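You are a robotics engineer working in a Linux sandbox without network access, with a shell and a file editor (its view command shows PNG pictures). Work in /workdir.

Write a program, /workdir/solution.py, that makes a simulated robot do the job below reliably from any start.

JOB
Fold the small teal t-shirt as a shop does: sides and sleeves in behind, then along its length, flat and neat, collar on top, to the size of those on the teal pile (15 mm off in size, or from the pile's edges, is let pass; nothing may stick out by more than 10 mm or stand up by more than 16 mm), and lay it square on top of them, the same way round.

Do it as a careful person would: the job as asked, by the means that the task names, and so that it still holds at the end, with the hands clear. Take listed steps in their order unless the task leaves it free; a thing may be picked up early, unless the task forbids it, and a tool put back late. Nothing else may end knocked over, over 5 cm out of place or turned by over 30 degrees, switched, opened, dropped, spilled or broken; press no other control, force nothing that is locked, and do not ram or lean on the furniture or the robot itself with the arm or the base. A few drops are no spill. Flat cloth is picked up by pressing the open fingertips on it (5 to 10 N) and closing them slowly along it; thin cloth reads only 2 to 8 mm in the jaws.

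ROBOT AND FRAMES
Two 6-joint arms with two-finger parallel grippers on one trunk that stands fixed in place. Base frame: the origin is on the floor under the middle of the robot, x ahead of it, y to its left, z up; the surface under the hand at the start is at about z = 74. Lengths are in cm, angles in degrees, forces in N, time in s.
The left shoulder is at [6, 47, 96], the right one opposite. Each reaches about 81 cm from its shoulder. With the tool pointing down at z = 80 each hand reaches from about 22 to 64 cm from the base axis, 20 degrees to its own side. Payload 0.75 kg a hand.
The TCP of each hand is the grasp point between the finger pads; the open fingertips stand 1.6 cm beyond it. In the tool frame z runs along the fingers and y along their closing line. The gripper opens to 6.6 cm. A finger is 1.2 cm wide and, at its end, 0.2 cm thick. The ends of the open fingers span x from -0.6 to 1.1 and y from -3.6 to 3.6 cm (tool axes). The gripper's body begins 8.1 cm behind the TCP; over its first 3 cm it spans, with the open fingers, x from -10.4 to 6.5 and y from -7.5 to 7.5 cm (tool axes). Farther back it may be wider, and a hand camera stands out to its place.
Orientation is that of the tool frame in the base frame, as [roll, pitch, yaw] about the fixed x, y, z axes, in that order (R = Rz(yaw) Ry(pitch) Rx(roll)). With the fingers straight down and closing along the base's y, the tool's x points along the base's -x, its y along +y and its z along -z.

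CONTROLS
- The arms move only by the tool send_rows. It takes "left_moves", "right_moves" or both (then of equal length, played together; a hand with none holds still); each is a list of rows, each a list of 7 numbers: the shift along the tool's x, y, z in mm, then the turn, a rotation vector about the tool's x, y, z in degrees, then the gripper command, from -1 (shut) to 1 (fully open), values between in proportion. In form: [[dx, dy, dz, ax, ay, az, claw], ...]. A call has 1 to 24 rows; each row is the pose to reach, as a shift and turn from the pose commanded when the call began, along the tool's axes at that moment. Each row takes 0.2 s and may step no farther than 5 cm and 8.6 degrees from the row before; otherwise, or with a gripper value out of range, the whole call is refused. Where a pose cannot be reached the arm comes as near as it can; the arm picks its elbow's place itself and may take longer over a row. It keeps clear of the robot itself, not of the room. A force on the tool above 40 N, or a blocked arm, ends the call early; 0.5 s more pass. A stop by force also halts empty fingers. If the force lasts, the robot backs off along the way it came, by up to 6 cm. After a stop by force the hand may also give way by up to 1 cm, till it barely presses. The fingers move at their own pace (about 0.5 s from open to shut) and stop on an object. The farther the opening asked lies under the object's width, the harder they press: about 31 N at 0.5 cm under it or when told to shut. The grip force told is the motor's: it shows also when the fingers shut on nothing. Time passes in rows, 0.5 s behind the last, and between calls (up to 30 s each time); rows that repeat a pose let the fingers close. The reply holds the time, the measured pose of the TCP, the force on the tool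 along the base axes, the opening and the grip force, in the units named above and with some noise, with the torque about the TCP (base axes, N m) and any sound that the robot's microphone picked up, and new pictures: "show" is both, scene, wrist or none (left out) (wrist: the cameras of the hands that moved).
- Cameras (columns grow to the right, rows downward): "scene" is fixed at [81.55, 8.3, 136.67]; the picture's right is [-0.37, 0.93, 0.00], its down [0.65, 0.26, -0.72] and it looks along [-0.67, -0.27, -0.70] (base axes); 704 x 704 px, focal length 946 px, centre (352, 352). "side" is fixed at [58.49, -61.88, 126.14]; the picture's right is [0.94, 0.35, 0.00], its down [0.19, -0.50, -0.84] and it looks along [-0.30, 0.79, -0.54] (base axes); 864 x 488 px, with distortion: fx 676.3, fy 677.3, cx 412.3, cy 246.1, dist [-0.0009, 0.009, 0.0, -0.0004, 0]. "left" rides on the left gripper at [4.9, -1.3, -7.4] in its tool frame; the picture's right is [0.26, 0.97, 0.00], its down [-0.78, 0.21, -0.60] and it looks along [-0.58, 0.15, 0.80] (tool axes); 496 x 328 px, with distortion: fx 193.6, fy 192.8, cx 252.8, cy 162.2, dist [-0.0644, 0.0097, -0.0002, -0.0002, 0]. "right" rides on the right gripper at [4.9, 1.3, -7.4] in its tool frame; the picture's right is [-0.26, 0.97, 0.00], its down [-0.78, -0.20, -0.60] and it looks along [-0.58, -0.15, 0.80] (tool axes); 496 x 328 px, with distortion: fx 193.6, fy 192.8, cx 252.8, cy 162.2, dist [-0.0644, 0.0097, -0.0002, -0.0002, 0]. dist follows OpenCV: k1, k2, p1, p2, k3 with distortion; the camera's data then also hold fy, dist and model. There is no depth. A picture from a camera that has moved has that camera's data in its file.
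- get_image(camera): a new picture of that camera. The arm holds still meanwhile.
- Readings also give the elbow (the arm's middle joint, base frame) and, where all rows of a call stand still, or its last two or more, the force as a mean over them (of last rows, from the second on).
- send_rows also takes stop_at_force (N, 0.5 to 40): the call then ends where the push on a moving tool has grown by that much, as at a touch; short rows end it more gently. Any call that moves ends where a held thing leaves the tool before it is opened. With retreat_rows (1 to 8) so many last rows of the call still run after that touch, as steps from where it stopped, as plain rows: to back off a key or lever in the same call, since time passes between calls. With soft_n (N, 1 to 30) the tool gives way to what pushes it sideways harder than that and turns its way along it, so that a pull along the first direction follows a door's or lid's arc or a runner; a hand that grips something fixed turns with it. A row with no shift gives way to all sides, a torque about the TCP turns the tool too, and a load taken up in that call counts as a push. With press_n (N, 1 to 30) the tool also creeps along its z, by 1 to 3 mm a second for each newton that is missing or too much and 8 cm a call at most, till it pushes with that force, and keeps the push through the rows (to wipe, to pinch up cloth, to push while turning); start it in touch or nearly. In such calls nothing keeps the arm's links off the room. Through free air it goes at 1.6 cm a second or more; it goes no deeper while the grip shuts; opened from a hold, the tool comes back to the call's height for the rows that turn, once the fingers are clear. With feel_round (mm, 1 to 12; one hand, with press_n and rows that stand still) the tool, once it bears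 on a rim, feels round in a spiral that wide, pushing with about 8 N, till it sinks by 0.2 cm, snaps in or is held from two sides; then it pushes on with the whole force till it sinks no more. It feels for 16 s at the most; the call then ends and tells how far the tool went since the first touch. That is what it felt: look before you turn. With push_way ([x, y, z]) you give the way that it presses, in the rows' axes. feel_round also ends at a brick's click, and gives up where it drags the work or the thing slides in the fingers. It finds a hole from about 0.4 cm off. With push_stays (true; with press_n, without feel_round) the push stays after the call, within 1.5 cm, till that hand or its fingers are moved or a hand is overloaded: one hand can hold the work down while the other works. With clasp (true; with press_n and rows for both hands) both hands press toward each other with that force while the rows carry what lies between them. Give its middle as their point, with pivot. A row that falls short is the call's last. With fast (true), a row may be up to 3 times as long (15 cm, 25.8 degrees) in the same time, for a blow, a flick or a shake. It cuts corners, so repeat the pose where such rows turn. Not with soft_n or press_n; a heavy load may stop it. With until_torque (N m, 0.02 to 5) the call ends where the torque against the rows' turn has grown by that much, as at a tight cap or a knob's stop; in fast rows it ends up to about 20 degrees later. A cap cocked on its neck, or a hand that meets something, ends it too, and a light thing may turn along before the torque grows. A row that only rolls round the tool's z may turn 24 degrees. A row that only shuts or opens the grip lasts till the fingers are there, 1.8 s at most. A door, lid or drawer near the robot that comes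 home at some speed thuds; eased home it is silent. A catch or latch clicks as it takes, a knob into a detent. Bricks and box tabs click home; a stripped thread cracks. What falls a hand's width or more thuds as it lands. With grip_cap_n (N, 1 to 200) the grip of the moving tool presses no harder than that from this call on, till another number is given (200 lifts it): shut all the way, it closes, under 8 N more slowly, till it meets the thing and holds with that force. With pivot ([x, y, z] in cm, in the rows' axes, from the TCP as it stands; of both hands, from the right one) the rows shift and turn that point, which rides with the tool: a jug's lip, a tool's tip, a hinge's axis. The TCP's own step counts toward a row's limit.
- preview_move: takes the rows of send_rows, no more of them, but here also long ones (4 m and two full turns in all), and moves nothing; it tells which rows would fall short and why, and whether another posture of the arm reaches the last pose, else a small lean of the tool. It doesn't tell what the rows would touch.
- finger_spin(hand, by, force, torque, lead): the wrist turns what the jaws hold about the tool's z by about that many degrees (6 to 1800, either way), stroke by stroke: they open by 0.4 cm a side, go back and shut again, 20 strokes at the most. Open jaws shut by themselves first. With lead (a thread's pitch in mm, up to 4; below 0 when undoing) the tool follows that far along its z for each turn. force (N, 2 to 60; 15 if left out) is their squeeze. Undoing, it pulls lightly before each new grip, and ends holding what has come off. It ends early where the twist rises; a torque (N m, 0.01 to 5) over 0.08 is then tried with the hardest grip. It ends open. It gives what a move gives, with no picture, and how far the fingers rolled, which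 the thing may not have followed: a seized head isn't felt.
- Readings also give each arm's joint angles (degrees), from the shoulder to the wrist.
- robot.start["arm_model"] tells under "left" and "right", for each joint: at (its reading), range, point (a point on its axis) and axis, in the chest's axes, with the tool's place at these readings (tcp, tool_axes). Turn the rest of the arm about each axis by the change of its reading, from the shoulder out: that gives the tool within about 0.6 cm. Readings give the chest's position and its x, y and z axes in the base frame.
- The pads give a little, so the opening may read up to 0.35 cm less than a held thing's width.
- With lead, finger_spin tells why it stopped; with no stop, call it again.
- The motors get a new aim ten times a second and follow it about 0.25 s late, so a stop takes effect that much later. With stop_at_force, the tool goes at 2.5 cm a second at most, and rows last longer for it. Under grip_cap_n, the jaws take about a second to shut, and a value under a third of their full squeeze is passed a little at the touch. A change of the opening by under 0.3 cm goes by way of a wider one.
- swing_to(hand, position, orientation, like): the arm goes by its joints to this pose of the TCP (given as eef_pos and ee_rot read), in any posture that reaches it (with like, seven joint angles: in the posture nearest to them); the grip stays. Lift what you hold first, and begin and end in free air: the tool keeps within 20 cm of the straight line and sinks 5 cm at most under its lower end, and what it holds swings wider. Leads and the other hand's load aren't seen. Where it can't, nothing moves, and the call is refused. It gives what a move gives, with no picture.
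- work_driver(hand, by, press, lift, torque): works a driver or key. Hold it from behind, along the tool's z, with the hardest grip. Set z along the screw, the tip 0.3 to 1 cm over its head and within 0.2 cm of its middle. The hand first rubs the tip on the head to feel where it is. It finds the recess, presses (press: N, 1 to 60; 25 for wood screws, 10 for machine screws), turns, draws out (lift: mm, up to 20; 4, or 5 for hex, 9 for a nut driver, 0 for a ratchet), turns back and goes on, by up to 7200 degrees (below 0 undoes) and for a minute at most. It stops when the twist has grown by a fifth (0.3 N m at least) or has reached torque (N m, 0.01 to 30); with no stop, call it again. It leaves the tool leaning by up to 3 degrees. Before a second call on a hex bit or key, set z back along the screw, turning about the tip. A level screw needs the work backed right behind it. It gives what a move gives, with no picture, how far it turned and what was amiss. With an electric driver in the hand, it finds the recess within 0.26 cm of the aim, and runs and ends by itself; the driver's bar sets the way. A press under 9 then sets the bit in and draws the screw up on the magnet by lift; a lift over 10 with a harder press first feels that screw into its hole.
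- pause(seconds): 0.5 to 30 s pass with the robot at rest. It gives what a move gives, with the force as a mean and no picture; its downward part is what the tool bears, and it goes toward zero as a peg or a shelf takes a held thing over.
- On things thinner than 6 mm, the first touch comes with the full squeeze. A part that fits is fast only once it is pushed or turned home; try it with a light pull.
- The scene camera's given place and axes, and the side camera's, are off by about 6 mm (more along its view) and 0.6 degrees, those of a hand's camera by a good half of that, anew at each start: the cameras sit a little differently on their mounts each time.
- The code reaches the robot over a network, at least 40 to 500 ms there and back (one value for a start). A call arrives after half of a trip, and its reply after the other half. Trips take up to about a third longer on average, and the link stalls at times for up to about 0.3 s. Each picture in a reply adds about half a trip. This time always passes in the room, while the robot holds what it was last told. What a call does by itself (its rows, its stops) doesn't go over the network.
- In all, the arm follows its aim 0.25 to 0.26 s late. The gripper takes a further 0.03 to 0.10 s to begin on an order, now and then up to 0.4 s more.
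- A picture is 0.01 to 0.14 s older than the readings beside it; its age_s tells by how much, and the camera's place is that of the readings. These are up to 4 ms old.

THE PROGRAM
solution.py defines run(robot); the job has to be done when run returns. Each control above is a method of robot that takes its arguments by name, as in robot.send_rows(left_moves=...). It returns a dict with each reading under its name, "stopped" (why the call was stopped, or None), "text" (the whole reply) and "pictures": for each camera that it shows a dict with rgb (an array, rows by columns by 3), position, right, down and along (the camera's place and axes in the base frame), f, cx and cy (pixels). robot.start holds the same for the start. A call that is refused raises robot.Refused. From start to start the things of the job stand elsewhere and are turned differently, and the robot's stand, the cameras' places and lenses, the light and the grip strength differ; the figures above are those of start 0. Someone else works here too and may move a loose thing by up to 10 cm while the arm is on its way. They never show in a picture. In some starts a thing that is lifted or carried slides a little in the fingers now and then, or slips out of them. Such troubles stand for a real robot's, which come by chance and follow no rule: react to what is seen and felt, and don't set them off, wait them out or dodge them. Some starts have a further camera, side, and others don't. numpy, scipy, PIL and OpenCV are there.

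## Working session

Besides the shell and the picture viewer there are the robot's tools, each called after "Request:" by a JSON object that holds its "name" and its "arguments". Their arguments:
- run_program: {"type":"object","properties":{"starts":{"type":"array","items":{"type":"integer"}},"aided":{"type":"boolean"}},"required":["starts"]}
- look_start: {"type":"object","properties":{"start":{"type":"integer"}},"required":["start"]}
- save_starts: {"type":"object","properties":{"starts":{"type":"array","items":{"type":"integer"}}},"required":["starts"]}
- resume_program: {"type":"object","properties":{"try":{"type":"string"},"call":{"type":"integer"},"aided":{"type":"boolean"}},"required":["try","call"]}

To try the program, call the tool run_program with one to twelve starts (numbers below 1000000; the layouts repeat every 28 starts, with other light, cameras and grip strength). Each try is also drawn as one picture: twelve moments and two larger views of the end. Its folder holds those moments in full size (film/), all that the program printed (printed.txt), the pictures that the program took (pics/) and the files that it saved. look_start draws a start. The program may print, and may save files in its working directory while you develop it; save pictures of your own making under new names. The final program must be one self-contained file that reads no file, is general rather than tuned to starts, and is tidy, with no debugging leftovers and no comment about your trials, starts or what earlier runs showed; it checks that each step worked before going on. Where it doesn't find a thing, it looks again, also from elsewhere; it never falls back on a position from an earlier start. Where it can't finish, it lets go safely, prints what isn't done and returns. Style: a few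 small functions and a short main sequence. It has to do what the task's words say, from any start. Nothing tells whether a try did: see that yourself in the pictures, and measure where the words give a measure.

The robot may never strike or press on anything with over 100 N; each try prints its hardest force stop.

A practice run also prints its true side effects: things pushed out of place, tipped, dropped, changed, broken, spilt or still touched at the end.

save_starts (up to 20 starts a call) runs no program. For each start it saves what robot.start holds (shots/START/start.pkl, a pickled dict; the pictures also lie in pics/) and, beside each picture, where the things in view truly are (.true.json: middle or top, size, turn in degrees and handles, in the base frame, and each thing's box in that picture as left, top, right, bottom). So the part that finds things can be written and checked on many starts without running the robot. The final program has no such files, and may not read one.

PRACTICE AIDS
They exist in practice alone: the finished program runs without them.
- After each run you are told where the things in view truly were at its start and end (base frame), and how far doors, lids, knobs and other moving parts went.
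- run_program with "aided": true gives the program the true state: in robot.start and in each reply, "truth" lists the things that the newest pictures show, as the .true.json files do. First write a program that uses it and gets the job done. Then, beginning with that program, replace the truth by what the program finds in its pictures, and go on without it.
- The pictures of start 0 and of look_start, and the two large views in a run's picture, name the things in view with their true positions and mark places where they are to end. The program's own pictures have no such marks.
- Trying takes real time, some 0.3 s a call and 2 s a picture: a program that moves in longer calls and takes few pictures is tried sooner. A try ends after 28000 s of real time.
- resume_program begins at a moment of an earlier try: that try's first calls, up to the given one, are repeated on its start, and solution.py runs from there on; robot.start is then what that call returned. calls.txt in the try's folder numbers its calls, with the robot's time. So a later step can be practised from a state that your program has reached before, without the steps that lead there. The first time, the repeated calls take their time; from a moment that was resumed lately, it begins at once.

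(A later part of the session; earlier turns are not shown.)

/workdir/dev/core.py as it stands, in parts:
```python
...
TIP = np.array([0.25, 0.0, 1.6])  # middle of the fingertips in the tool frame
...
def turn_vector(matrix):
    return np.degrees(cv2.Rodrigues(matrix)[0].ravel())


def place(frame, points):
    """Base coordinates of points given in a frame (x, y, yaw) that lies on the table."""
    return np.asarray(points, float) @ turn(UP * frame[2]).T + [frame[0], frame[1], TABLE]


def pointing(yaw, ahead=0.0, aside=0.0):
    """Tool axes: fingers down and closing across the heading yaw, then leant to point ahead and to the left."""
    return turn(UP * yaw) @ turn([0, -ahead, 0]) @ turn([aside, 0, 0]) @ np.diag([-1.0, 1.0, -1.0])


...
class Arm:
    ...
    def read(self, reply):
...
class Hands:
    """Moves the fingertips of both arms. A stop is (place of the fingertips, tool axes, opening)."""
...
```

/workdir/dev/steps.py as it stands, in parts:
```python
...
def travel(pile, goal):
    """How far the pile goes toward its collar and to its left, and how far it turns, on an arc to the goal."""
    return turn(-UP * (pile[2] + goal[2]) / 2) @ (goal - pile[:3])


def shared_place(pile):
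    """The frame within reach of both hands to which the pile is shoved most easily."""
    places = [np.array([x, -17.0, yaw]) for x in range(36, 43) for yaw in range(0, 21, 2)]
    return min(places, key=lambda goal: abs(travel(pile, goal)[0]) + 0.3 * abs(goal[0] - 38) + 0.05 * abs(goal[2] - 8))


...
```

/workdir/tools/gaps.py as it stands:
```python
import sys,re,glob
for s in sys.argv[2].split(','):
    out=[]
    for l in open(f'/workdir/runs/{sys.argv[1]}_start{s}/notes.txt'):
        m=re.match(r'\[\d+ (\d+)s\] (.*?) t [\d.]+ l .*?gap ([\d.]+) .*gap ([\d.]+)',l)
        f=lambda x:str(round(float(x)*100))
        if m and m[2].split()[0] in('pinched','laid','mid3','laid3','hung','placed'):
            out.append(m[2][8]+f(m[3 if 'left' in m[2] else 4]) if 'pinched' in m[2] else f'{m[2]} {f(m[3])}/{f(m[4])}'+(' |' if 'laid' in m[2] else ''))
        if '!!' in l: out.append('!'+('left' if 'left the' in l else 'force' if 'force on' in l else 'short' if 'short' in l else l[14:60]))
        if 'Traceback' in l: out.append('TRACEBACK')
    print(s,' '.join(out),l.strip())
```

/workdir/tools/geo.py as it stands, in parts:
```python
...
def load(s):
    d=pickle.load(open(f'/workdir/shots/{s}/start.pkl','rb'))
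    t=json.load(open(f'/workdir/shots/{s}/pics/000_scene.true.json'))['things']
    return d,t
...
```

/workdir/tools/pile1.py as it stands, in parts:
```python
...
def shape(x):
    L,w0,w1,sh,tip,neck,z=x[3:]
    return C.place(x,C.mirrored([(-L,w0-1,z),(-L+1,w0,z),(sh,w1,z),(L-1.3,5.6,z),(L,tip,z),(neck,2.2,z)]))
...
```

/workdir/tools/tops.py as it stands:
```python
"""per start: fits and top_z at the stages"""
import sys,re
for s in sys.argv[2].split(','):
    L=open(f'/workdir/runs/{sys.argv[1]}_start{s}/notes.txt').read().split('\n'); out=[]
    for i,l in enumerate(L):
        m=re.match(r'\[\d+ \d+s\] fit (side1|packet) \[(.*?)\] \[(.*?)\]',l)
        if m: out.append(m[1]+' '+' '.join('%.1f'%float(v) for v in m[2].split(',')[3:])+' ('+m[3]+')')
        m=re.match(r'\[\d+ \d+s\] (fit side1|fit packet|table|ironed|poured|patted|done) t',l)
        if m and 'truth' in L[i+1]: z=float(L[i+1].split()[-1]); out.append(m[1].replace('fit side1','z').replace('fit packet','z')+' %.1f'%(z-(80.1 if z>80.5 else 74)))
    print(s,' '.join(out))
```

View /tmp/a.png

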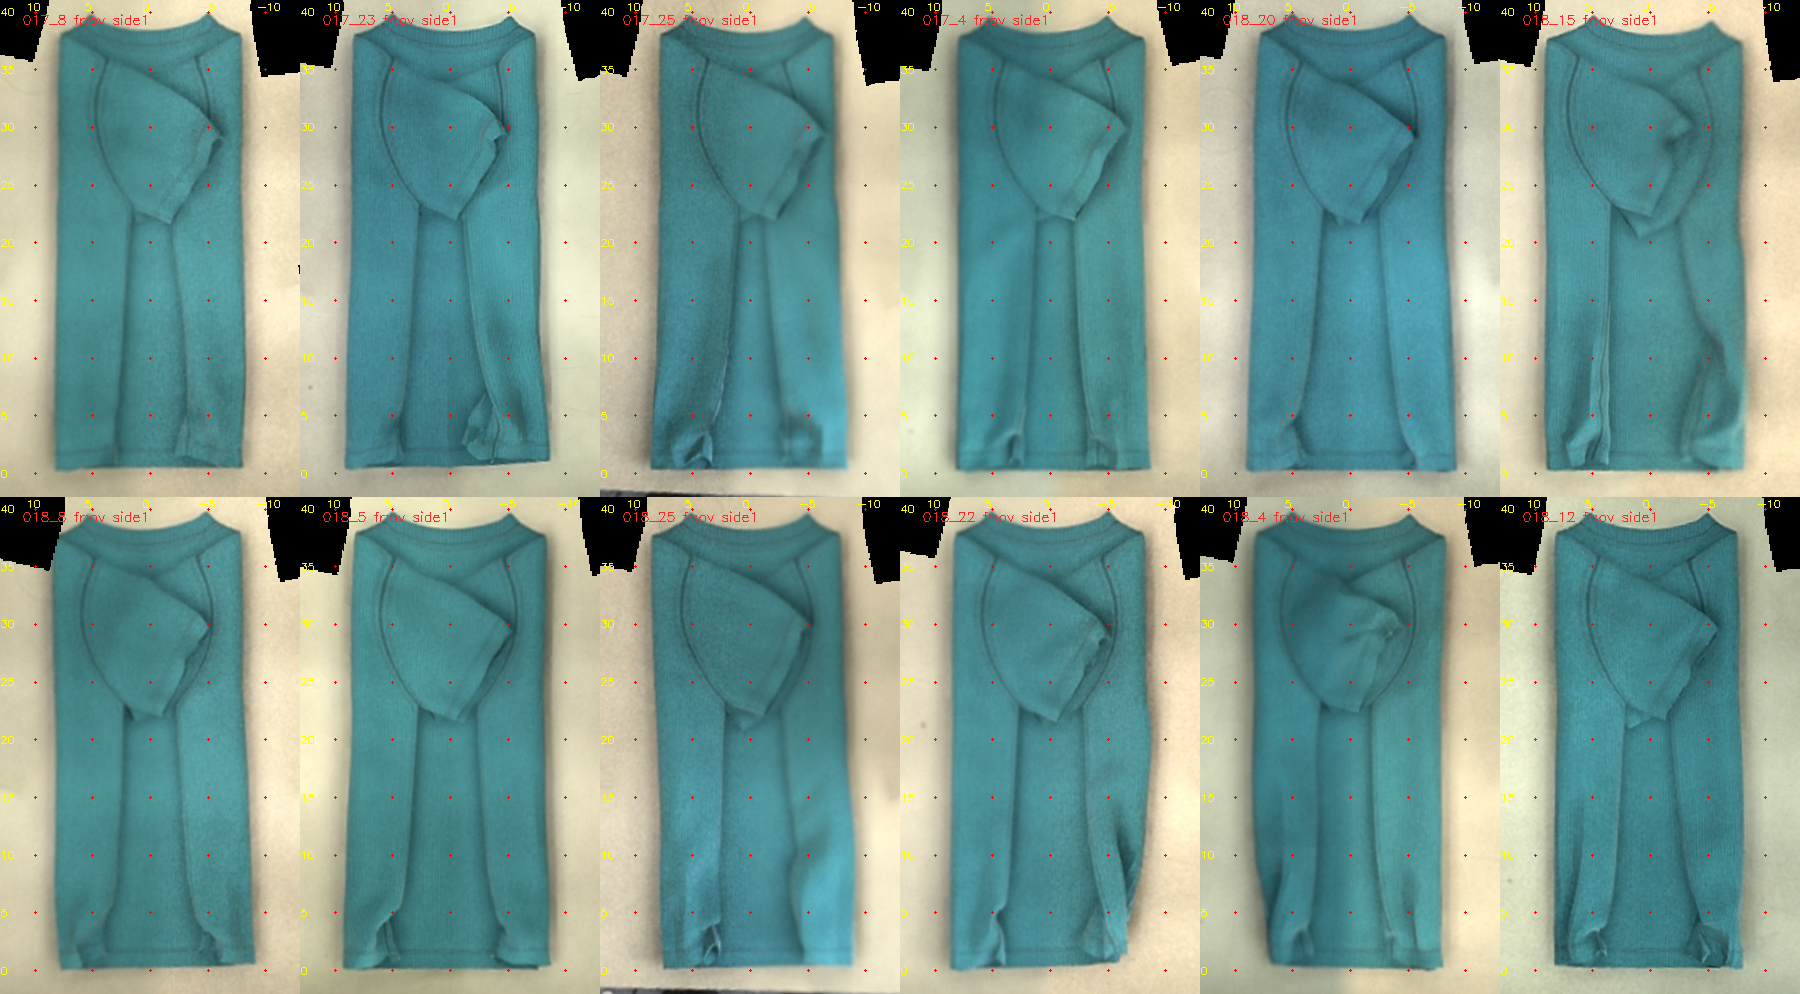

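```bash
cd /workdir && cat tools/shoves.py tools/dry.py; python3 tools/shoves.py 017 8,23,25,4,0,5,16,20,22,27; python3 tools/shoves.py 018 8,5,15,20,25,27,11,22,4,12,23,0; grep -n -A12 "def look_down" -r dev/old runs/017_start8/solution.py | tail -16
```

```text
import sys,pickle,re,numpy as np
sys.path[:0]=['/workdir/dev','/workdir/tools']
import core as C
np.set_printoptions(precision=1,suppress=True,linewidth=200,floatmode='fixed')
def arm(d): a=C.Arm.__new__(C.Arm); a.__dict__.update(d); return a
for s in sys.argv[2].split(','):
    d=f'/workdir/runs/{sys.argv[1]}_start{s}/'; log=pickle.load(open(d+'log.pkl','rb')); T={}; prev=None; first=None; tip=None
    al=re.findall(r'along ([-\d.]+) goal (.*)',open(d+'notes.txt').read()); out=[]
    for l in log:
        if l[0]=='call':
            if 'clock' in l[3]: F=l[3]
            for t in l[3].get('truth') or []:
                if 'folded' in t['name']: T[round((t['centre'][2]-75)/2)]=np.r_[t['centre'][:2],t['yaw']+90]
        if l[0]=='state' and l[1]=='shoved': n=l[4].get('name','right'); tip=arm(l[3][n]).tip()[0]; f=np.array(F[n+'_wrist_force'])
        if l[0]=='state' and l[1] in('fit pile','fit stack'):
            rel=C.turn(-C.UP*T[2][2])@(T[min(T)]-T[2]); first=rel if first is None else first
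            if tip is not None:
                a,g=al.pop(0); out.append(f"u {a} tip {C.turn(-C.UP*T[2][2])@(tip-np.r_[T[2][:2],74])} F{np.linalg.norm(f):.0f} miss {T[2]-eval(g)}"); tip=None
    if first is not None: print(s,' | '.join(out),'skew',rel-first)
"""Kinematics-only dry run of solution.py: catches refused rows, joint limits and typos before a real try."""
import sys,pickle,json,importlib.util,os,numpy as np,cv2
sys.path[:0]=['/workdir/tools']
from geo import load,Rot
from fit0 import truepose
os.makedirs('/workdir/tmp/dry',exist_ok=True); os.chdir('/workdir/tmp/dry')
for s in map(int,sys.argv[1:]):
    spec=importlib.util.spec_from_file_location('sol','/workdir/solution.py'); S=importlib.util.module_from_spec(spec); spec.loader.exec_module(S)
    class Robot:
        class Refused(Exception): pass
        def __init__(r):
            r.start,t=load(s); r.start['truth']=t; r.A={n:S.Arm(n,r.start) for n in S.SIDE}; r.t=0; r.f=truepose(t[0])*[1,1,180/np.pi]; r.V={n:S.View(r.A[n],r.start['pictures'][n]) for n in S.SIDE}
        def send_rows(r,**kw):
            for n,a in r.A.items():
                rows=kw.get(n+'_moves')
                if not rows: continue
                assert len(rows)<=24; p0,R0,_=a.forward(a.q); prev=np.zeros(7); p0=p0+(0 if 'press_n' in kw else a.sunk); a.sunk=-S.UP*kw.get('press_n',0)*(a.lever(a.q)/100)**2; r.t+=(0.2*len(rows)+.8)/len([k for k in kw if 'moves' in k])
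                for x in np.array(rows):
                    assert np.linalg.norm(x[:3]-prev[:3])<50 and np.linalg.norm(S.turn_vector(S.turn(prev[3:6]).T@S.turn(x[3:6])))<8.6 and abs(x[6])<=1,(x,prev); prev=x
                    a.q=a.inverse(p0+R0@x[:3]/10,R0@S.turn(x[3:6]),a.q)
                a.gap=max(0.3,3.3*(x[6]+1))
            out=dict(stopped=None,text='',clock=r.t,truth=r.start['truth'])
            for n,a in r.A.items():
                p,R,_=a.forward(a.q); out.update({n+'_eef_pos':p,n+'_ee_rot':Rot.from_matrix(R).as_euler('xyz',degrees=True),n+'_joint angles':np.insert(a.q,2,0),n+'_finger_gap':a.gap,n+'_wrist_force':[0,0,0]})
            return out
        def get_image(r,camera):
            if camera not in r.A: return dict(stopped=None,text='',pictures={})
            v=r.V[camera]; v.q=r.A[camera].q; pos,ax=v.camera(); im=np.zeros((328,496,3),np.uint8)+np.uint8([190,180,150])
            sh=S.mirrored(S.HALF_SHIRT); P=S.along_outline(S.place(r.f,sh),S.point_counts(sh)*3)[0]
            cv2.fillPoly(im,[(v.pixels(P).clip(-2000,2000)*16).astype(np.int32)],(50,120,130),cv2.LINE_AA,4)
            return dict(stopped=None,text='',pictures={camera:{**r.start['pictures'][camera],'rgb':im,'position':pos,'right':ax[:,0],'down':ax[:,1],'along':ax[:,2]}})
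    R=Robot()
    if getattr(S,'RESUME',0):
        for n in R.A: R.A[n].q=S.RESUME[1][n]['q']
    S.fit_outline=lambda views,shape,guess,spread,*a,**k:(np.array(guess,float),1.0)
    if hasattr(S,'DRY'): S.DRY(R)
    S.print=lambda *a:None; S.run(R); print(s,'sim time',round(R.t),S.NOTES[-2][:40],' | '.join([l.strip()[:150] for l in S.NOTES[-2].split('\n')[3:] if '^^' not in l and 'File' not in l]))
8 u -0.98 tip [ 1.9 -9.7  0.6] F7 miss [-2.7 -0.6  2.0] | u 1.35 tip [-0.2  8.6  0.5] F6 miss [ 1.2  1.2 -0.8] skew [-0.1  0.3  1.0]
23 u -4.43 tip [-3.4 -9.8  0.8] F4 miss [-0.4 -2.1  4.0] | u 1.51 tip [-2.7  9.1  0.8] F8 miss [ 2.9  3.3 -2.3] skew [-0.3  0.0  1.0]
25 u 1.35 tip [-0.3 -8.9  0.5] F11 miss [ 1.6 -0.2  1.0] | u -1.3 tip [-1.0  9.2  0.7] F12 miss [-1.0  0.0 -4.0] skew [-0.5  0.7  2.0]
4 u -0.13 tip [ 2.3 -9.1  0.8] F9 miss [-2.0 -1.0  1.0] | u 1.88 tip [1.3 9.7 0.5] F14 miss [ 0.1  0.3 -2.4] skew [-0.2  0.4  2.0]
0 u 2.52 tip [ 0.7 -9.2  0.9] F5 miss [ 2.0 -0.2  1.0] | u -0.6 tip [0.2 9.0 0.4] F12 miss [-0.8  0.7 -1.9] skew [-0.4  0.3  0.0]
5 u 4.58 tip [ 1.0 -9.4  0.9] F6 miss [3.9 0.0 2.0] | u -0.54 tip [-1.1  9.7  0.6] F17 miss [-0.5  1.1 -3.4] skew [-0.2  0.2  1.0]
16 u 1.45 tip [ 1.1 -8.9  0.6] F10 miss [ 0.5 -0.8  1.0] | u -0.7 tip [-0.0  9.3  0.5] F13 miss [-1.3  0.6 -3.6] skew [-0.3  0.1  3.0]
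20 u -1.69 tip [ 0.5 -9.1  0.7] F7 miss [-2.0 -0.9  1.0] | u 2.67 tip [-0.6  9.0  0.5] F9 miss [ 3.1  0.5 -2.8] skew [-0.3  0.1  2.0]
22 u -1.4 tip [ 0.6 -8.9  0.9] F9 miss [-1.8 -1.0  2.0] | u 1.48 tip [-2.6  9.2  0.7] F10 miss [ 3.8  0.4 -2.4] skew [-0.3  0.6  1.0]
27 u -3.85 tip [ 1.2 -9.2  0.9] F7 miss [-5.5 -1.1  4.0] | u 2.23 tip [-3.2  8.8  0.7] F9 miss [ 4.5  2.2 -3.0] skew [-0.2  0.4  3.0]
8 u 0.13 tip [ 0.3 -9.5  1.2] F9 miss [0.1 0.1 2.0] | u 0.7 tip [-0.7  8.6  0.5] F10 miss [ 0.6  0.5 -1.9] skew [-0.3  0.3  1.0]
5 u 2.37 tip [  2.4 -10.1   1.8] F8 miss [ 0.4 -0.1 -1.0] | u 0.65 tip [0.6 9.0 1.3] F15 miss [ 0.3  0.9 -1.5] skew [-0.2  0.2  1.0]
15 u 2.91 tip [ 2.4 -9.8  1.6] F16 miss [-0.3  0.1  0.0] | u -0.17 tip [0.0 8.6 0.9] F16 miss [ 1.3 -0.4 -0.2] skew [-0.2 -0.0 -1.0]
20 u -1.15 tip [ 0.3 -9.0  1.5] F9 miss [ 0.1 -0.3  2.0] | u 2.52 tip [-0.5  9.2  0.8] F11 miss [ 0.7 -0.3 -2.7] skew [-0.1  0.3  2.0]
25 u 0.14 tip [ 0.0 -8.8  1.1] F11 miss [ 0.2 -0.1  0.0] | u 0.08 tip [-0.6  9.2  1.6] F9 miss [ 0.6  0.0 -2.9] skew [-0.2  0.9  3.0]
27 u -4.42 tip [-0.6 -8.8  1.4] F7 miss [-0.3  0.0  1.0] | u 3.69 tip [5.6 8.6 1.5] F14 miss [-2.9 -0.9 10.1] | u -5.0 tip [-5.6 -8.4  0.9] F9 miss [ 1.1  0.6 17.1] | u 3.67 tip [ 3.8 15.4  3.5] F8 miss [-1.1  9.0 16.1] | u 4.81 tip [ 0.9 11.7  0.6] F10 miss [ 3.2 -1.7 -1.9] skew [0.2 3.1 2.0]
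11  skew [0.0 0.0 0.0]
22 u -0.97 tip [-0.5 -8.8  1.5] F10 miss [ 0.8 -0.1  1.0] | u 1.45 tip [ 1.0 10.1  1.0] F9 miss [-0.7 -1.0  0.5] skew [ 0.1  1.4 -1.0]
4 u 0.85 tip [ 2.0 -9.0  1.2] F10 miss [-0.7 -0.6  1.0] | u 1.18 tip [1.8 9.6 0.6] F14 miss [-1.2  0.0 -2.4] skew [-0.3  0.3  2.0]
12 u 0.08 tip [ 0.2 -9.3  1.0] F9 miss [ 0.1 -0.1  2.0] | u 0.36 tip [-0.4  8.8  0.8] F13 miss [ 0.2  0.4 -1.8] skew [-0.3  0.4  1.0]
dev/old/steps.py:74:def look_down(hands, name, spot, height, yaws):
dev/old/steps.py-75-    """Views with the camera at this height over the spot."""
dev/old/steps.py-76-    views = []
dev/old/steps.py-77-    for yaw in yaws:
dev/old/steps.py-78-        rot = pointing(yaw, -10)
dev/old/steps.py-79-        hands.move({name: [(spot + UP * height - rot @ [4.65, -1.3 * SIDE[name], -9], rot, OPEN)] * 2})
dev/old/steps.py-80-        views.append(hands.look(name))
dev/old/steps.py-81-    return views
dev/old/steps.py-82-
dev/old/steps.py-83-
dev/old/steps.py-84-def raised(stop, height):
dev/old/steps.py-85-    return (stop[0] + UP * height, *stop[1:])
dev/old/steps.py-86-Traceback (most recent call last):
  File "/workdir/tools/shoves.py", line 7, in <module>
    d=f'/workdir/runs/{sys.argv[1]}_start{s}/'; log=pickle.load(open(d+'log.pkl','rb')); T={}; prev=None; first=None; tip=None
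                                                                ~~~~^^^^^^^^^^^^^^^^^^
FileNotFoundError: [Errno 2] No such file or directory: '/workdir/runs/018_start23/log.pkl'
```

```bash
cd /workdir && python3 tools/tops.py 018 8,5,15,20,25,27,22,4,12; python3 tools/gaps.py 018 8,5,15,20,25,27,22,4,12 | cut -c1-330; python3 - <<'E'
import sys,numpy as np
sys.path[:0]=['/workdir/tools']
from geo import load
exec(open('/workdir/dev/core.py').read()+open('/workdir/dev/steps.py').read())
np.set_printoptions(precision=1,suppress=True)
def al(pile,goal):
    forward, leftward, angle = travel(pile, goal)
    side, slip = -np.sign(leftward), np.clip(0.6 * forward, -3.5, 3.5)
    a=(53 * np.radians(angle) + 9 * side * forward) / leftward - slip / 2
    return f'fw {forward:5.1f} along {a:5.1f} x {place(pile,(a,12*side,0))[0]:.1f}'
R=[]
for s in range(28):
    t=load(s)[1]; t=[x for x in t if 'folded' in x['name']][0]; p=np.r_[t['centre'][:2],t['yaw']+90]; g=shared_place(p)
    R.append((p[0],f'{s:2d} {p} {g} {al(p,g)} | {al(g,p)}'))
for r in sorted(R): print(r[1])
E
```

```text
8 side1 9.0 7.9 8.1 8.6 (0.95) z 2.8 packet 9.3 8.1 9.2 (0.8) z 3.9 table 4.0 poured 3.5 patted 3.4 done 3.4
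5 side1 8.5 8.2 9.3 8.4 (0.99) z 2.9 packet 9.5 8.3 8.7 (0.87) z 4.0 table 3.9 poured 3.5 patted 3.2 done 3.2
15 side1 8.3 8.1 9.1 9.2 (0.97) z 3.2 packet 9.3 8.6 9.3 (0.86) z 3.7 table 3.7 poured 3.8 patted 3.7 done 3.6
20 side1 9.2 8.2 9.0 8.2 (1.0) z 2.7 packet 9.4 8.5 9.2 (0.94) z 3.4 table 3.4 ironed 3.0 poured 3.2 patted 3.0 done 3.0
25 side1 9.2 8.0 7.6 8.7 (1.0) z 2.8 packet 9.3 8.5 8.6 (0.87) z 4.1 table 4.1 poured 4.9 patted 3.6 done 3.6
27 side1 9.1 8.4 9.6 8.5 (0.97) z 3.3 packet 9.3 8.8 9.3 (0.82) z 4.1 table 3.6 poured 3.8 patted 3.3
22 side1 8.4 8.4 8.8 8.5 (0.89) z 4.1 packet 9.5 9.1 8.7 (0.92) z 4.6 table 4.4 poured 3.3 patted 3.0 done 2.9
4 side1 7.8 8.2 8.3 8.7 (0.92) z 3.1 packet 9.3 8.4 8.6 (0.81) z 4.6 table 4.0 ironed 3.6 poured 4.0 patted 3.3 done 3.3
12 side1 8.1 7.7 8.4 8.3 (1.0) z 3.1 packet 9.4 8.1 8.9 (0.87) z 4.3 table 4.1 poured 3.8 patted 3.4 done 3.4
8 r26 l26 laid 26/26 | l26 r38 laid 22/35 | l35 r29 mid3 32/29 laid3 32/26 | l83 r64 hung 67/54 placed 70/54 [267 3172s] end
5 r26 l18 laid 18/26 | l21 r21 laid 21/21 | l29 r31 mid3 26/29 laid3 26/29 | l62 r44 hung 57/39 placed 57/42 [282 3579s] end
15 r21 l21 laid 21/21 | l19 r25 laid 19/25 | l38 r25 mid3 36/25 laid3 36/23 | l80 r88 hung 71/80 placed 71/82 [285 3707s] end
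20 r23 l16 laid 14/23 | l23 r23 laid 23/23 | l32 r30 mid3 30/30 laid3 30/30 | l53 r76 hung 46/69 placed 46/69 [296 3495s] end
25 r21 l15 laid 15/23 | l23 r29 laid 21/27 | l34 r25 mid3 34/23 laid3 34/23 | l47 r80 hung 42/72 placed 44/72 !short !short [306 3428s] end
27 r24 l15 laid 15/24 | l21 r24 laid 21/21 | l33 r27 mid3 33/27 laid3 33/27 | l66 r60 hung 60/60 placed 60/60 !short !short !short TRACEBACK [370 3902s] end
22 r22 l19 laid 15/22 | l25 r25 laid 25/25 | l31 r22 mid3 31/22 laid3 31/22 | l47 r47 hung 34/43 placed 37/43 [284 3475s] end
4 r24 l20 laid 20/24 | l24 r27 laid 24/27 | l20 r31 mid3 20/31 laid3 20/31 | l78 r82 hung 75/82 placed 75/82 [311 3658s] end
12 r18 l22 laid 22/18 | l22 r22 laid 22/22 | l44 r22 mid3 41/18 laid3 41/18 | l78 r81 hung 74/78 placed 70/78 !short !short [282 3321s] end
11 [ 29.6 -37.3  -6. ] [ 36. -17.   0.] fw   5.3 along  -3.7 x 24.7 | fw  -5.3 along   4.2 x 40.2
19 [ 30.1 -37.5   1. ] [ 36. -17.   0.] fw   6.1 along  -4.5 x 25.8 | fw  -6.1 along   4.4 x 40.4
 6 [ 31.  -42.5  -1. ] [ 36. -17.   0.] fw   4.8 along  -3.1 x 27.7 | fw  -4.8 along   3.2 x 39.2
20 [ 31.5 -41.1  -7. ] [ 36. -17.   0.] fw   3.0 along  -1.8 x 28.3 | fw  -3.0 along   2.3 x 38.3
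14 [ 32.7 -37.7 -20. ] [ 36. -17.   2.] fw   0.0 along   1.0 x 29.5 | fw  -0.0 along   1.0 x 36.6
27 [ 32.7 -47.5  18. ] [ 36. -17.   0.] fw   8.0 along  -4.8 x 31.9 | fw  -8.0 along   3.6 x 39.6
 2 [ 33.1 -36.4   1. ] [ 36. -17.   0.] fw   3.1 along  -2.4 x 30.9 | fw  -3.1 along   2.3 x 38.3
 4 [ 33.9 -37.  -12. ] [ 36. -17.   0.] fw  -0.0 along   0.6 x 31.9 | fw   0.0 along   0.6 x 36.6
 1 [ 34.5 -43.9   3. ] [ 36. -17.   0.] fw   2.2 along  -1.5 x 33.6 | fw  -2.2 along   1.3 x 37.3
22 [ 34.7 -52.2   0. ] [ 36. -17.   0.] fw   1.3 along  -0.7 x 34.0 | fw  -1.3 along   0.7 x 36.7
 9 [ 34.9 -47.1 -22. ] [ 38. -17.  10.] fw  -0.1 along   1.0 x 31.3 | fw   0.1 along   0.9 x 36.8
 8 [ 35.  -37.4  -5. ] [ 36. -17.   0.] fw   0.1 along   0.1 x 34.1 | fw  -0.1 along   0.3 x 36.3
 3 [ 35.8 -37.5  10. ] [ 36. -17.   0.] fw   2.0 along  -1.9 x 36.0 | fw  -2.0 along   1.0 x 37.0
17 [ 35.9 -47.8   4. ] [ 36. -17.   0.] fw   1.2 along  -0.8 x 35.9 | fw  -1.2 along   0.6 x 36.6
26 [ 36.  -37.2  17. ] [ 36. -17.   0.] fw   3.0 along  -3.0 x 36.6 | fw  -3.0 along   1.5 x 37.5
21 [ 36.7 -40.5 -28. ] [ 40. -17.  12.] fw  -0.0 along   1.6 x 32.4 | fw   0.0 along   1.6 x 39.0
18 [ 37.3 -43.3  -2. ] [ 38. -17.   0.] fw   0.2 along  -0.1 x 36.8 | fw  -0.2 along   0.2 x 38.2
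23 [ 39.6 -36.6  36. ] [ 36. -17.   0.] fw   2.6 along  -3.7 x 43.7 | fw  -2.6 along   0.3 x 36.3
 7 [ 40.  -40.5 -16. ] [ 40. -17.  16.] fw   0.0 along   1.3 x 37.9 | fw   0.0 along   1.3 x 37.9
10 [ 40.2 -38.5 -24. ] [ 41. -17.  20.] fw   0.0 along   1.9 x 37.0 | fw  -0.0 along   1.9 x 38.7
15 [ 42.1 -48.8 -31. ] [ 42. -17.  20.] fw  -3.1 along   3.3 x 38.8 | fw   3.1 along  -0.3 x 37.6
16 [ 43.1 -39.7   5. ] [ 38. -17.  20.] fw  -0.1 along   0.6 x 44.8 | fw   0.1 along   0.6 x 34.4
24 [ 43.6 -45.5 -17. ] [ 42. -17.  20.] fw  -0.9 along   1.7 x 41.7 | fw   0.9 along   0.7 x 38.5
 0 [ 43.7 -49.2 -11. ] [ 41. -17.  20.] fw  -0.2 along   1.0 x 42.4 | fw   0.2 along   0.8 x 37.6
 5 [ 44.8 -35.6 -10. ] [ 42. -17.  20.] fw  -1.2 along   2.4 x 45.1 | fw   1.2 along   0.6 x 38.4
13 [ 44.8 -47.9  -3. ] [ 40. -17.  20.] fw  -0.2 along   0.8 x 45.0 | fw   0.2 along   0.6 x 36.4
12 [ 45.5 -37.9  19. ] [ 38. -17.  20.] fw  -0.1 along   0.1 x 49.5 | fw   0.1 along  -0.0 x 33.9
25 [ 50.4 -49.1  12. ] [ 41. -17.  20.] fw  -0.2 along   0.3 x 53.2 | fw   0.2 along   0.1 x 37.0
```

```bash
cd /workdir && cat dev/core.py > solution.py && cat >> solution.py <<'E'


def run(robot):
    hands = Hands(robot)
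    def probe(name, y, z, rot, label):
        arm = hands[name]; o, ax, _ = arm.forward(arm.q)
        tips = [np.array([36, y, z + 12.0])] + [np.array([x, y, z], float) for x in range(32, 13, -1)]
        rows = [np.r_[10 * ax.T @ (t - rot @ TIP - o), turn_vector(ax.T @ rot), 1].tolist() for t in tips]
        try:
            r = robot.preview_move(**{name + "_moves": rows}); print(label, name, y, "|", " ".join(r["text"].split())[:170])
        except robot.Refused as e: print(label, name, y, "refused", e)
    for y in (-40, -45, -50, -55):
        probe("right", y, 75, pointing(90, 40), "shove")
    probe("right", -50, 75, pointing(90, 25), "shove25")
    probe("right", -50, 75, pointing(80, 40), "shove yaw80")
    probe("right", -50, 75, pointing(90, 40, 10), "shove aside")
    for yaw in (-15, 0, 20):
        probe("right", -23, 82, pointing(90 + yaw, 30), f"pour{yaw}")
        probe("left", -10, 82, pointing(-90 + yaw, 30), f"pour{yaw}")
E
```

```text
(no output)
```

Request:
{"name": "run_program", "arguments": {"starts": [11], "aided": true}}

```text
start 11: the program ran to its end; ended at 1 s after 13 calls; force stops 0; side effects: none; picture: runs/019_start11/film.png
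truly, at the start (base frame, cm): small teal t-shirt middle [40.7, 2.9, 74.2], its own corners (two of the hem, then the upper outer ends) [[20.6, -12.6, 74.2], [19.8, 17.5, 74.2], [50.2, 26.2, 74.3], [51.3, -19.9, 74.3]], the middle of its top edge [58.7, 3.4, 74.2], 100% lying open; folded teal t-shirt middle [29.6, -37.3, 79.1], turned -96.0 degrees; folded teal t-shirt middle [29.0, -37.3, 77.0], turned -94.0 degrees; folded teal t-shirt middle [29.6, -37.9, 75.0], turned -97.0 degrees
truly, at the end (base frame, cm): small teal t-shirt middle [40.7, 2.9, 74.2], its own corners (two of the hem, then the upper outer ends) [[20.6, -12.6, 74.2], [19.8, 17.5, 74.2], [50.2, 26.2, 74.3], [51.3, -19.9, 74.3]], the middle of its top edge [58.7, 3.4, 74.2], 100% lying open; folded teal t-shirt middle [29.6, -37.3, 79.1], turned -96.0 degrees; folded teal t-shirt middle [29.0, -37.3, 77.0], turned -94.0 degrees; folded teal t-shirt middle [29.6, -37.9, 75.0], turned -97.0 degrees
shove right -40 | right hand would fall short: row 10, 11, 12, 13, 14, 15, 16, 17, 18, 19, 20 (row 10: the arm would meet the robot's body; short by 1.0 cm and 0.0 degrees; no clear postur
shove right -45 | right hand would fall short: row 10, 11, 12, 13, 14, 15, 16, 17, 18, 19, 20 (row 10: the arm would meet the robot's body; short by 1.0 cm and 0.0 degrees; no clear postur
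shove right -50 | right hand would fall short: row 10, 11, 12, 13, 14, 15, 16, 17, 18, 19, 20 (row 10: the arm would meet the robot's body; short by 1.0 cm and 0.0 degrees; no clear postur
shove right -55 | right hand would fall short: row 10, 11, 12, 13, 14, 15, 16, 17, 18, 19, 20 (row 10: the arm would meet the robot's body; short by 1.0 cm and 0.0 degrees; no clear postur
shove25 right -50 | right hand would fall short: row 10, 11, 12, 13, 14, 15, 16, 17, 18, 19, 20 (row 10: the arm would meet the robot's body; short by 1.2 cm and 0.0 degrees; no clear postur
shove yaw80 right -50 | right hand would fall short: row 8, 9, 10, 11, 12, 13, 14, 15, 16, 17, 18, 19, 20 (row 8: the arm would meet the robot's body; short by 0.4 cm and 0.0 degrees; no clear p
shove aside right -50 | right hand would fall short: row 11, 12, 13, 14, 15, 16, 17, 18, 19, 20 (row 11: the arm would meet the robot's body; short by 0.4 cm and 0.0 degrees; no clear posture re
pour-15 right -23 | right hand would fall short: row 13, 14, 15, 16, 17, 18, 19, 20 (row 13: the arm would meet the robot's body; short by 1.1 cm and 0.0 degrees; no clear posture reaches th
pour-15 left -10 | left hand would fall short: row 14, 15, 16, 17, 18, 19, 20 (row 14: the arm would meet the robot's body; short by 1.2 cm and 0.0 degrees; no clear posture reaches the las
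pour0 right -23 | right hand would fall short: row 13, 14, 15, 16, 17, 18, 19, 20 (row 13: the arm would meet the robot's body; short by 0.7 cm and 0.0 degrees; no clear posture reaches th
pour0 left -10 | left hand would fall short: row 13, 14, 15, 16, 17, 18, 19, 20 (row 13: the arm would meet the robot's body; short by 0.3 cm and 0.0 degrees; no clear posture reaches the
pour20 right -23 | right hand would fall short: row 14, 15, 16, 17, 18, 19, 20 (row 14: the arm would meet the robot's body; short by 1.2 cm and 0.0 degrees; no clear posture reaches the la
pour20 left -10 | left hand would fall short: row 13, 14, 15, 16, 17, 18, 19, 20 (row 13: the arm would meet the robot's body; short by 0.6 cm and 0.0 degrees; no clear posture reaches the
```

```bash
cd /workdir && python3 tools/show.py /tmp/a.png 3 600 018 15,8,12,20 'patted:side@38,-17,81,15' 'patted:left@60,0,440,190' 'patted:right@60,0,440,190' && python3 - <<'E'
import cv2
im=cv2.imread('/tmp/a.png'); h=im.shape[0]//4
for r in range(4):
    for c in (1,2): im[r*h:r*h+300,c*600:c*600+600]=im[r*h:r*h+300,c*600:c*600+600][::-1,::-1]
cv2.imwrite('/tmp/a.png',im)
E
```

```text
(no output)
```

View /tmp/a.png

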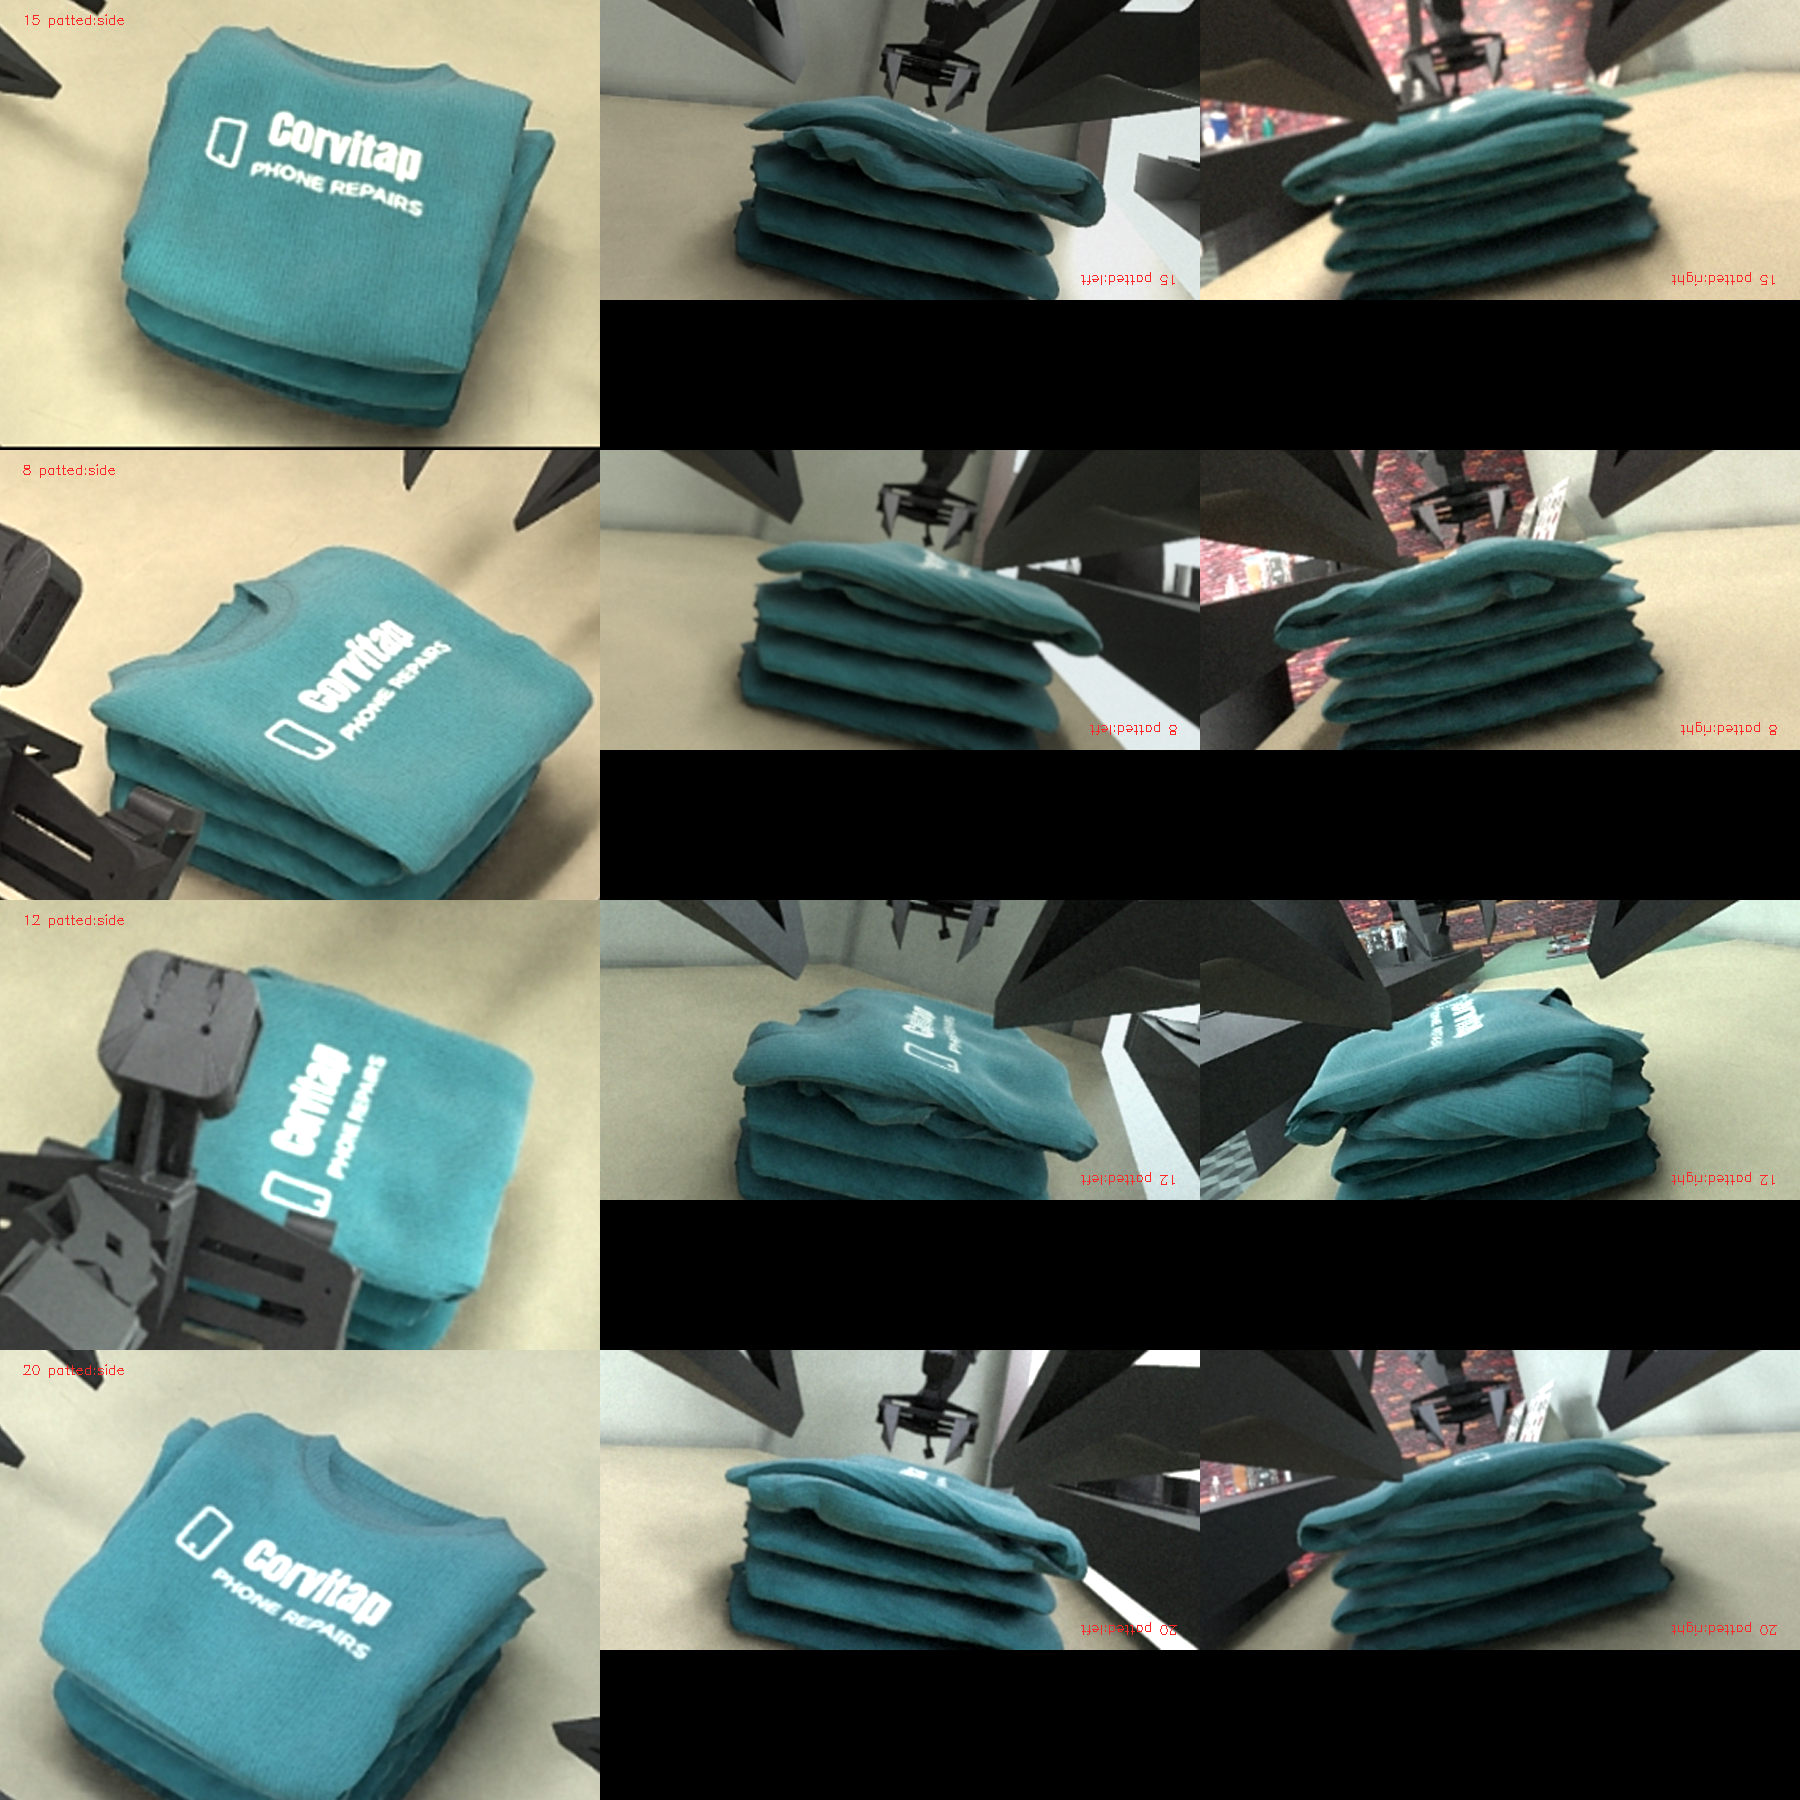

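```bash
cd /workdir && NOFIT=1 python3 tools/show.py /tmp/a.png 5 370 018 20,8,5,25,12 'pressed right:right@140,30,400,220' 'pinched right:right@140,30,400,220' 'laid:left@110,30,370,220' 'laid:side@30,-6,76,7' 'fr:ov side-1@-2,10,-12,3,0.9'; python3 tools/show.py /tmp/b.png 5 370 018 20,8,5,25,12 'pressed left:left@110,30,370,220' 'pinched left:left@110,30,370,220' 'laid:left@110,30,370,220' 'laid:side@30,-6,76,7' 'fr:ov side-1@-2,10,-12,3,0.9'
```

```text
(no output)
```

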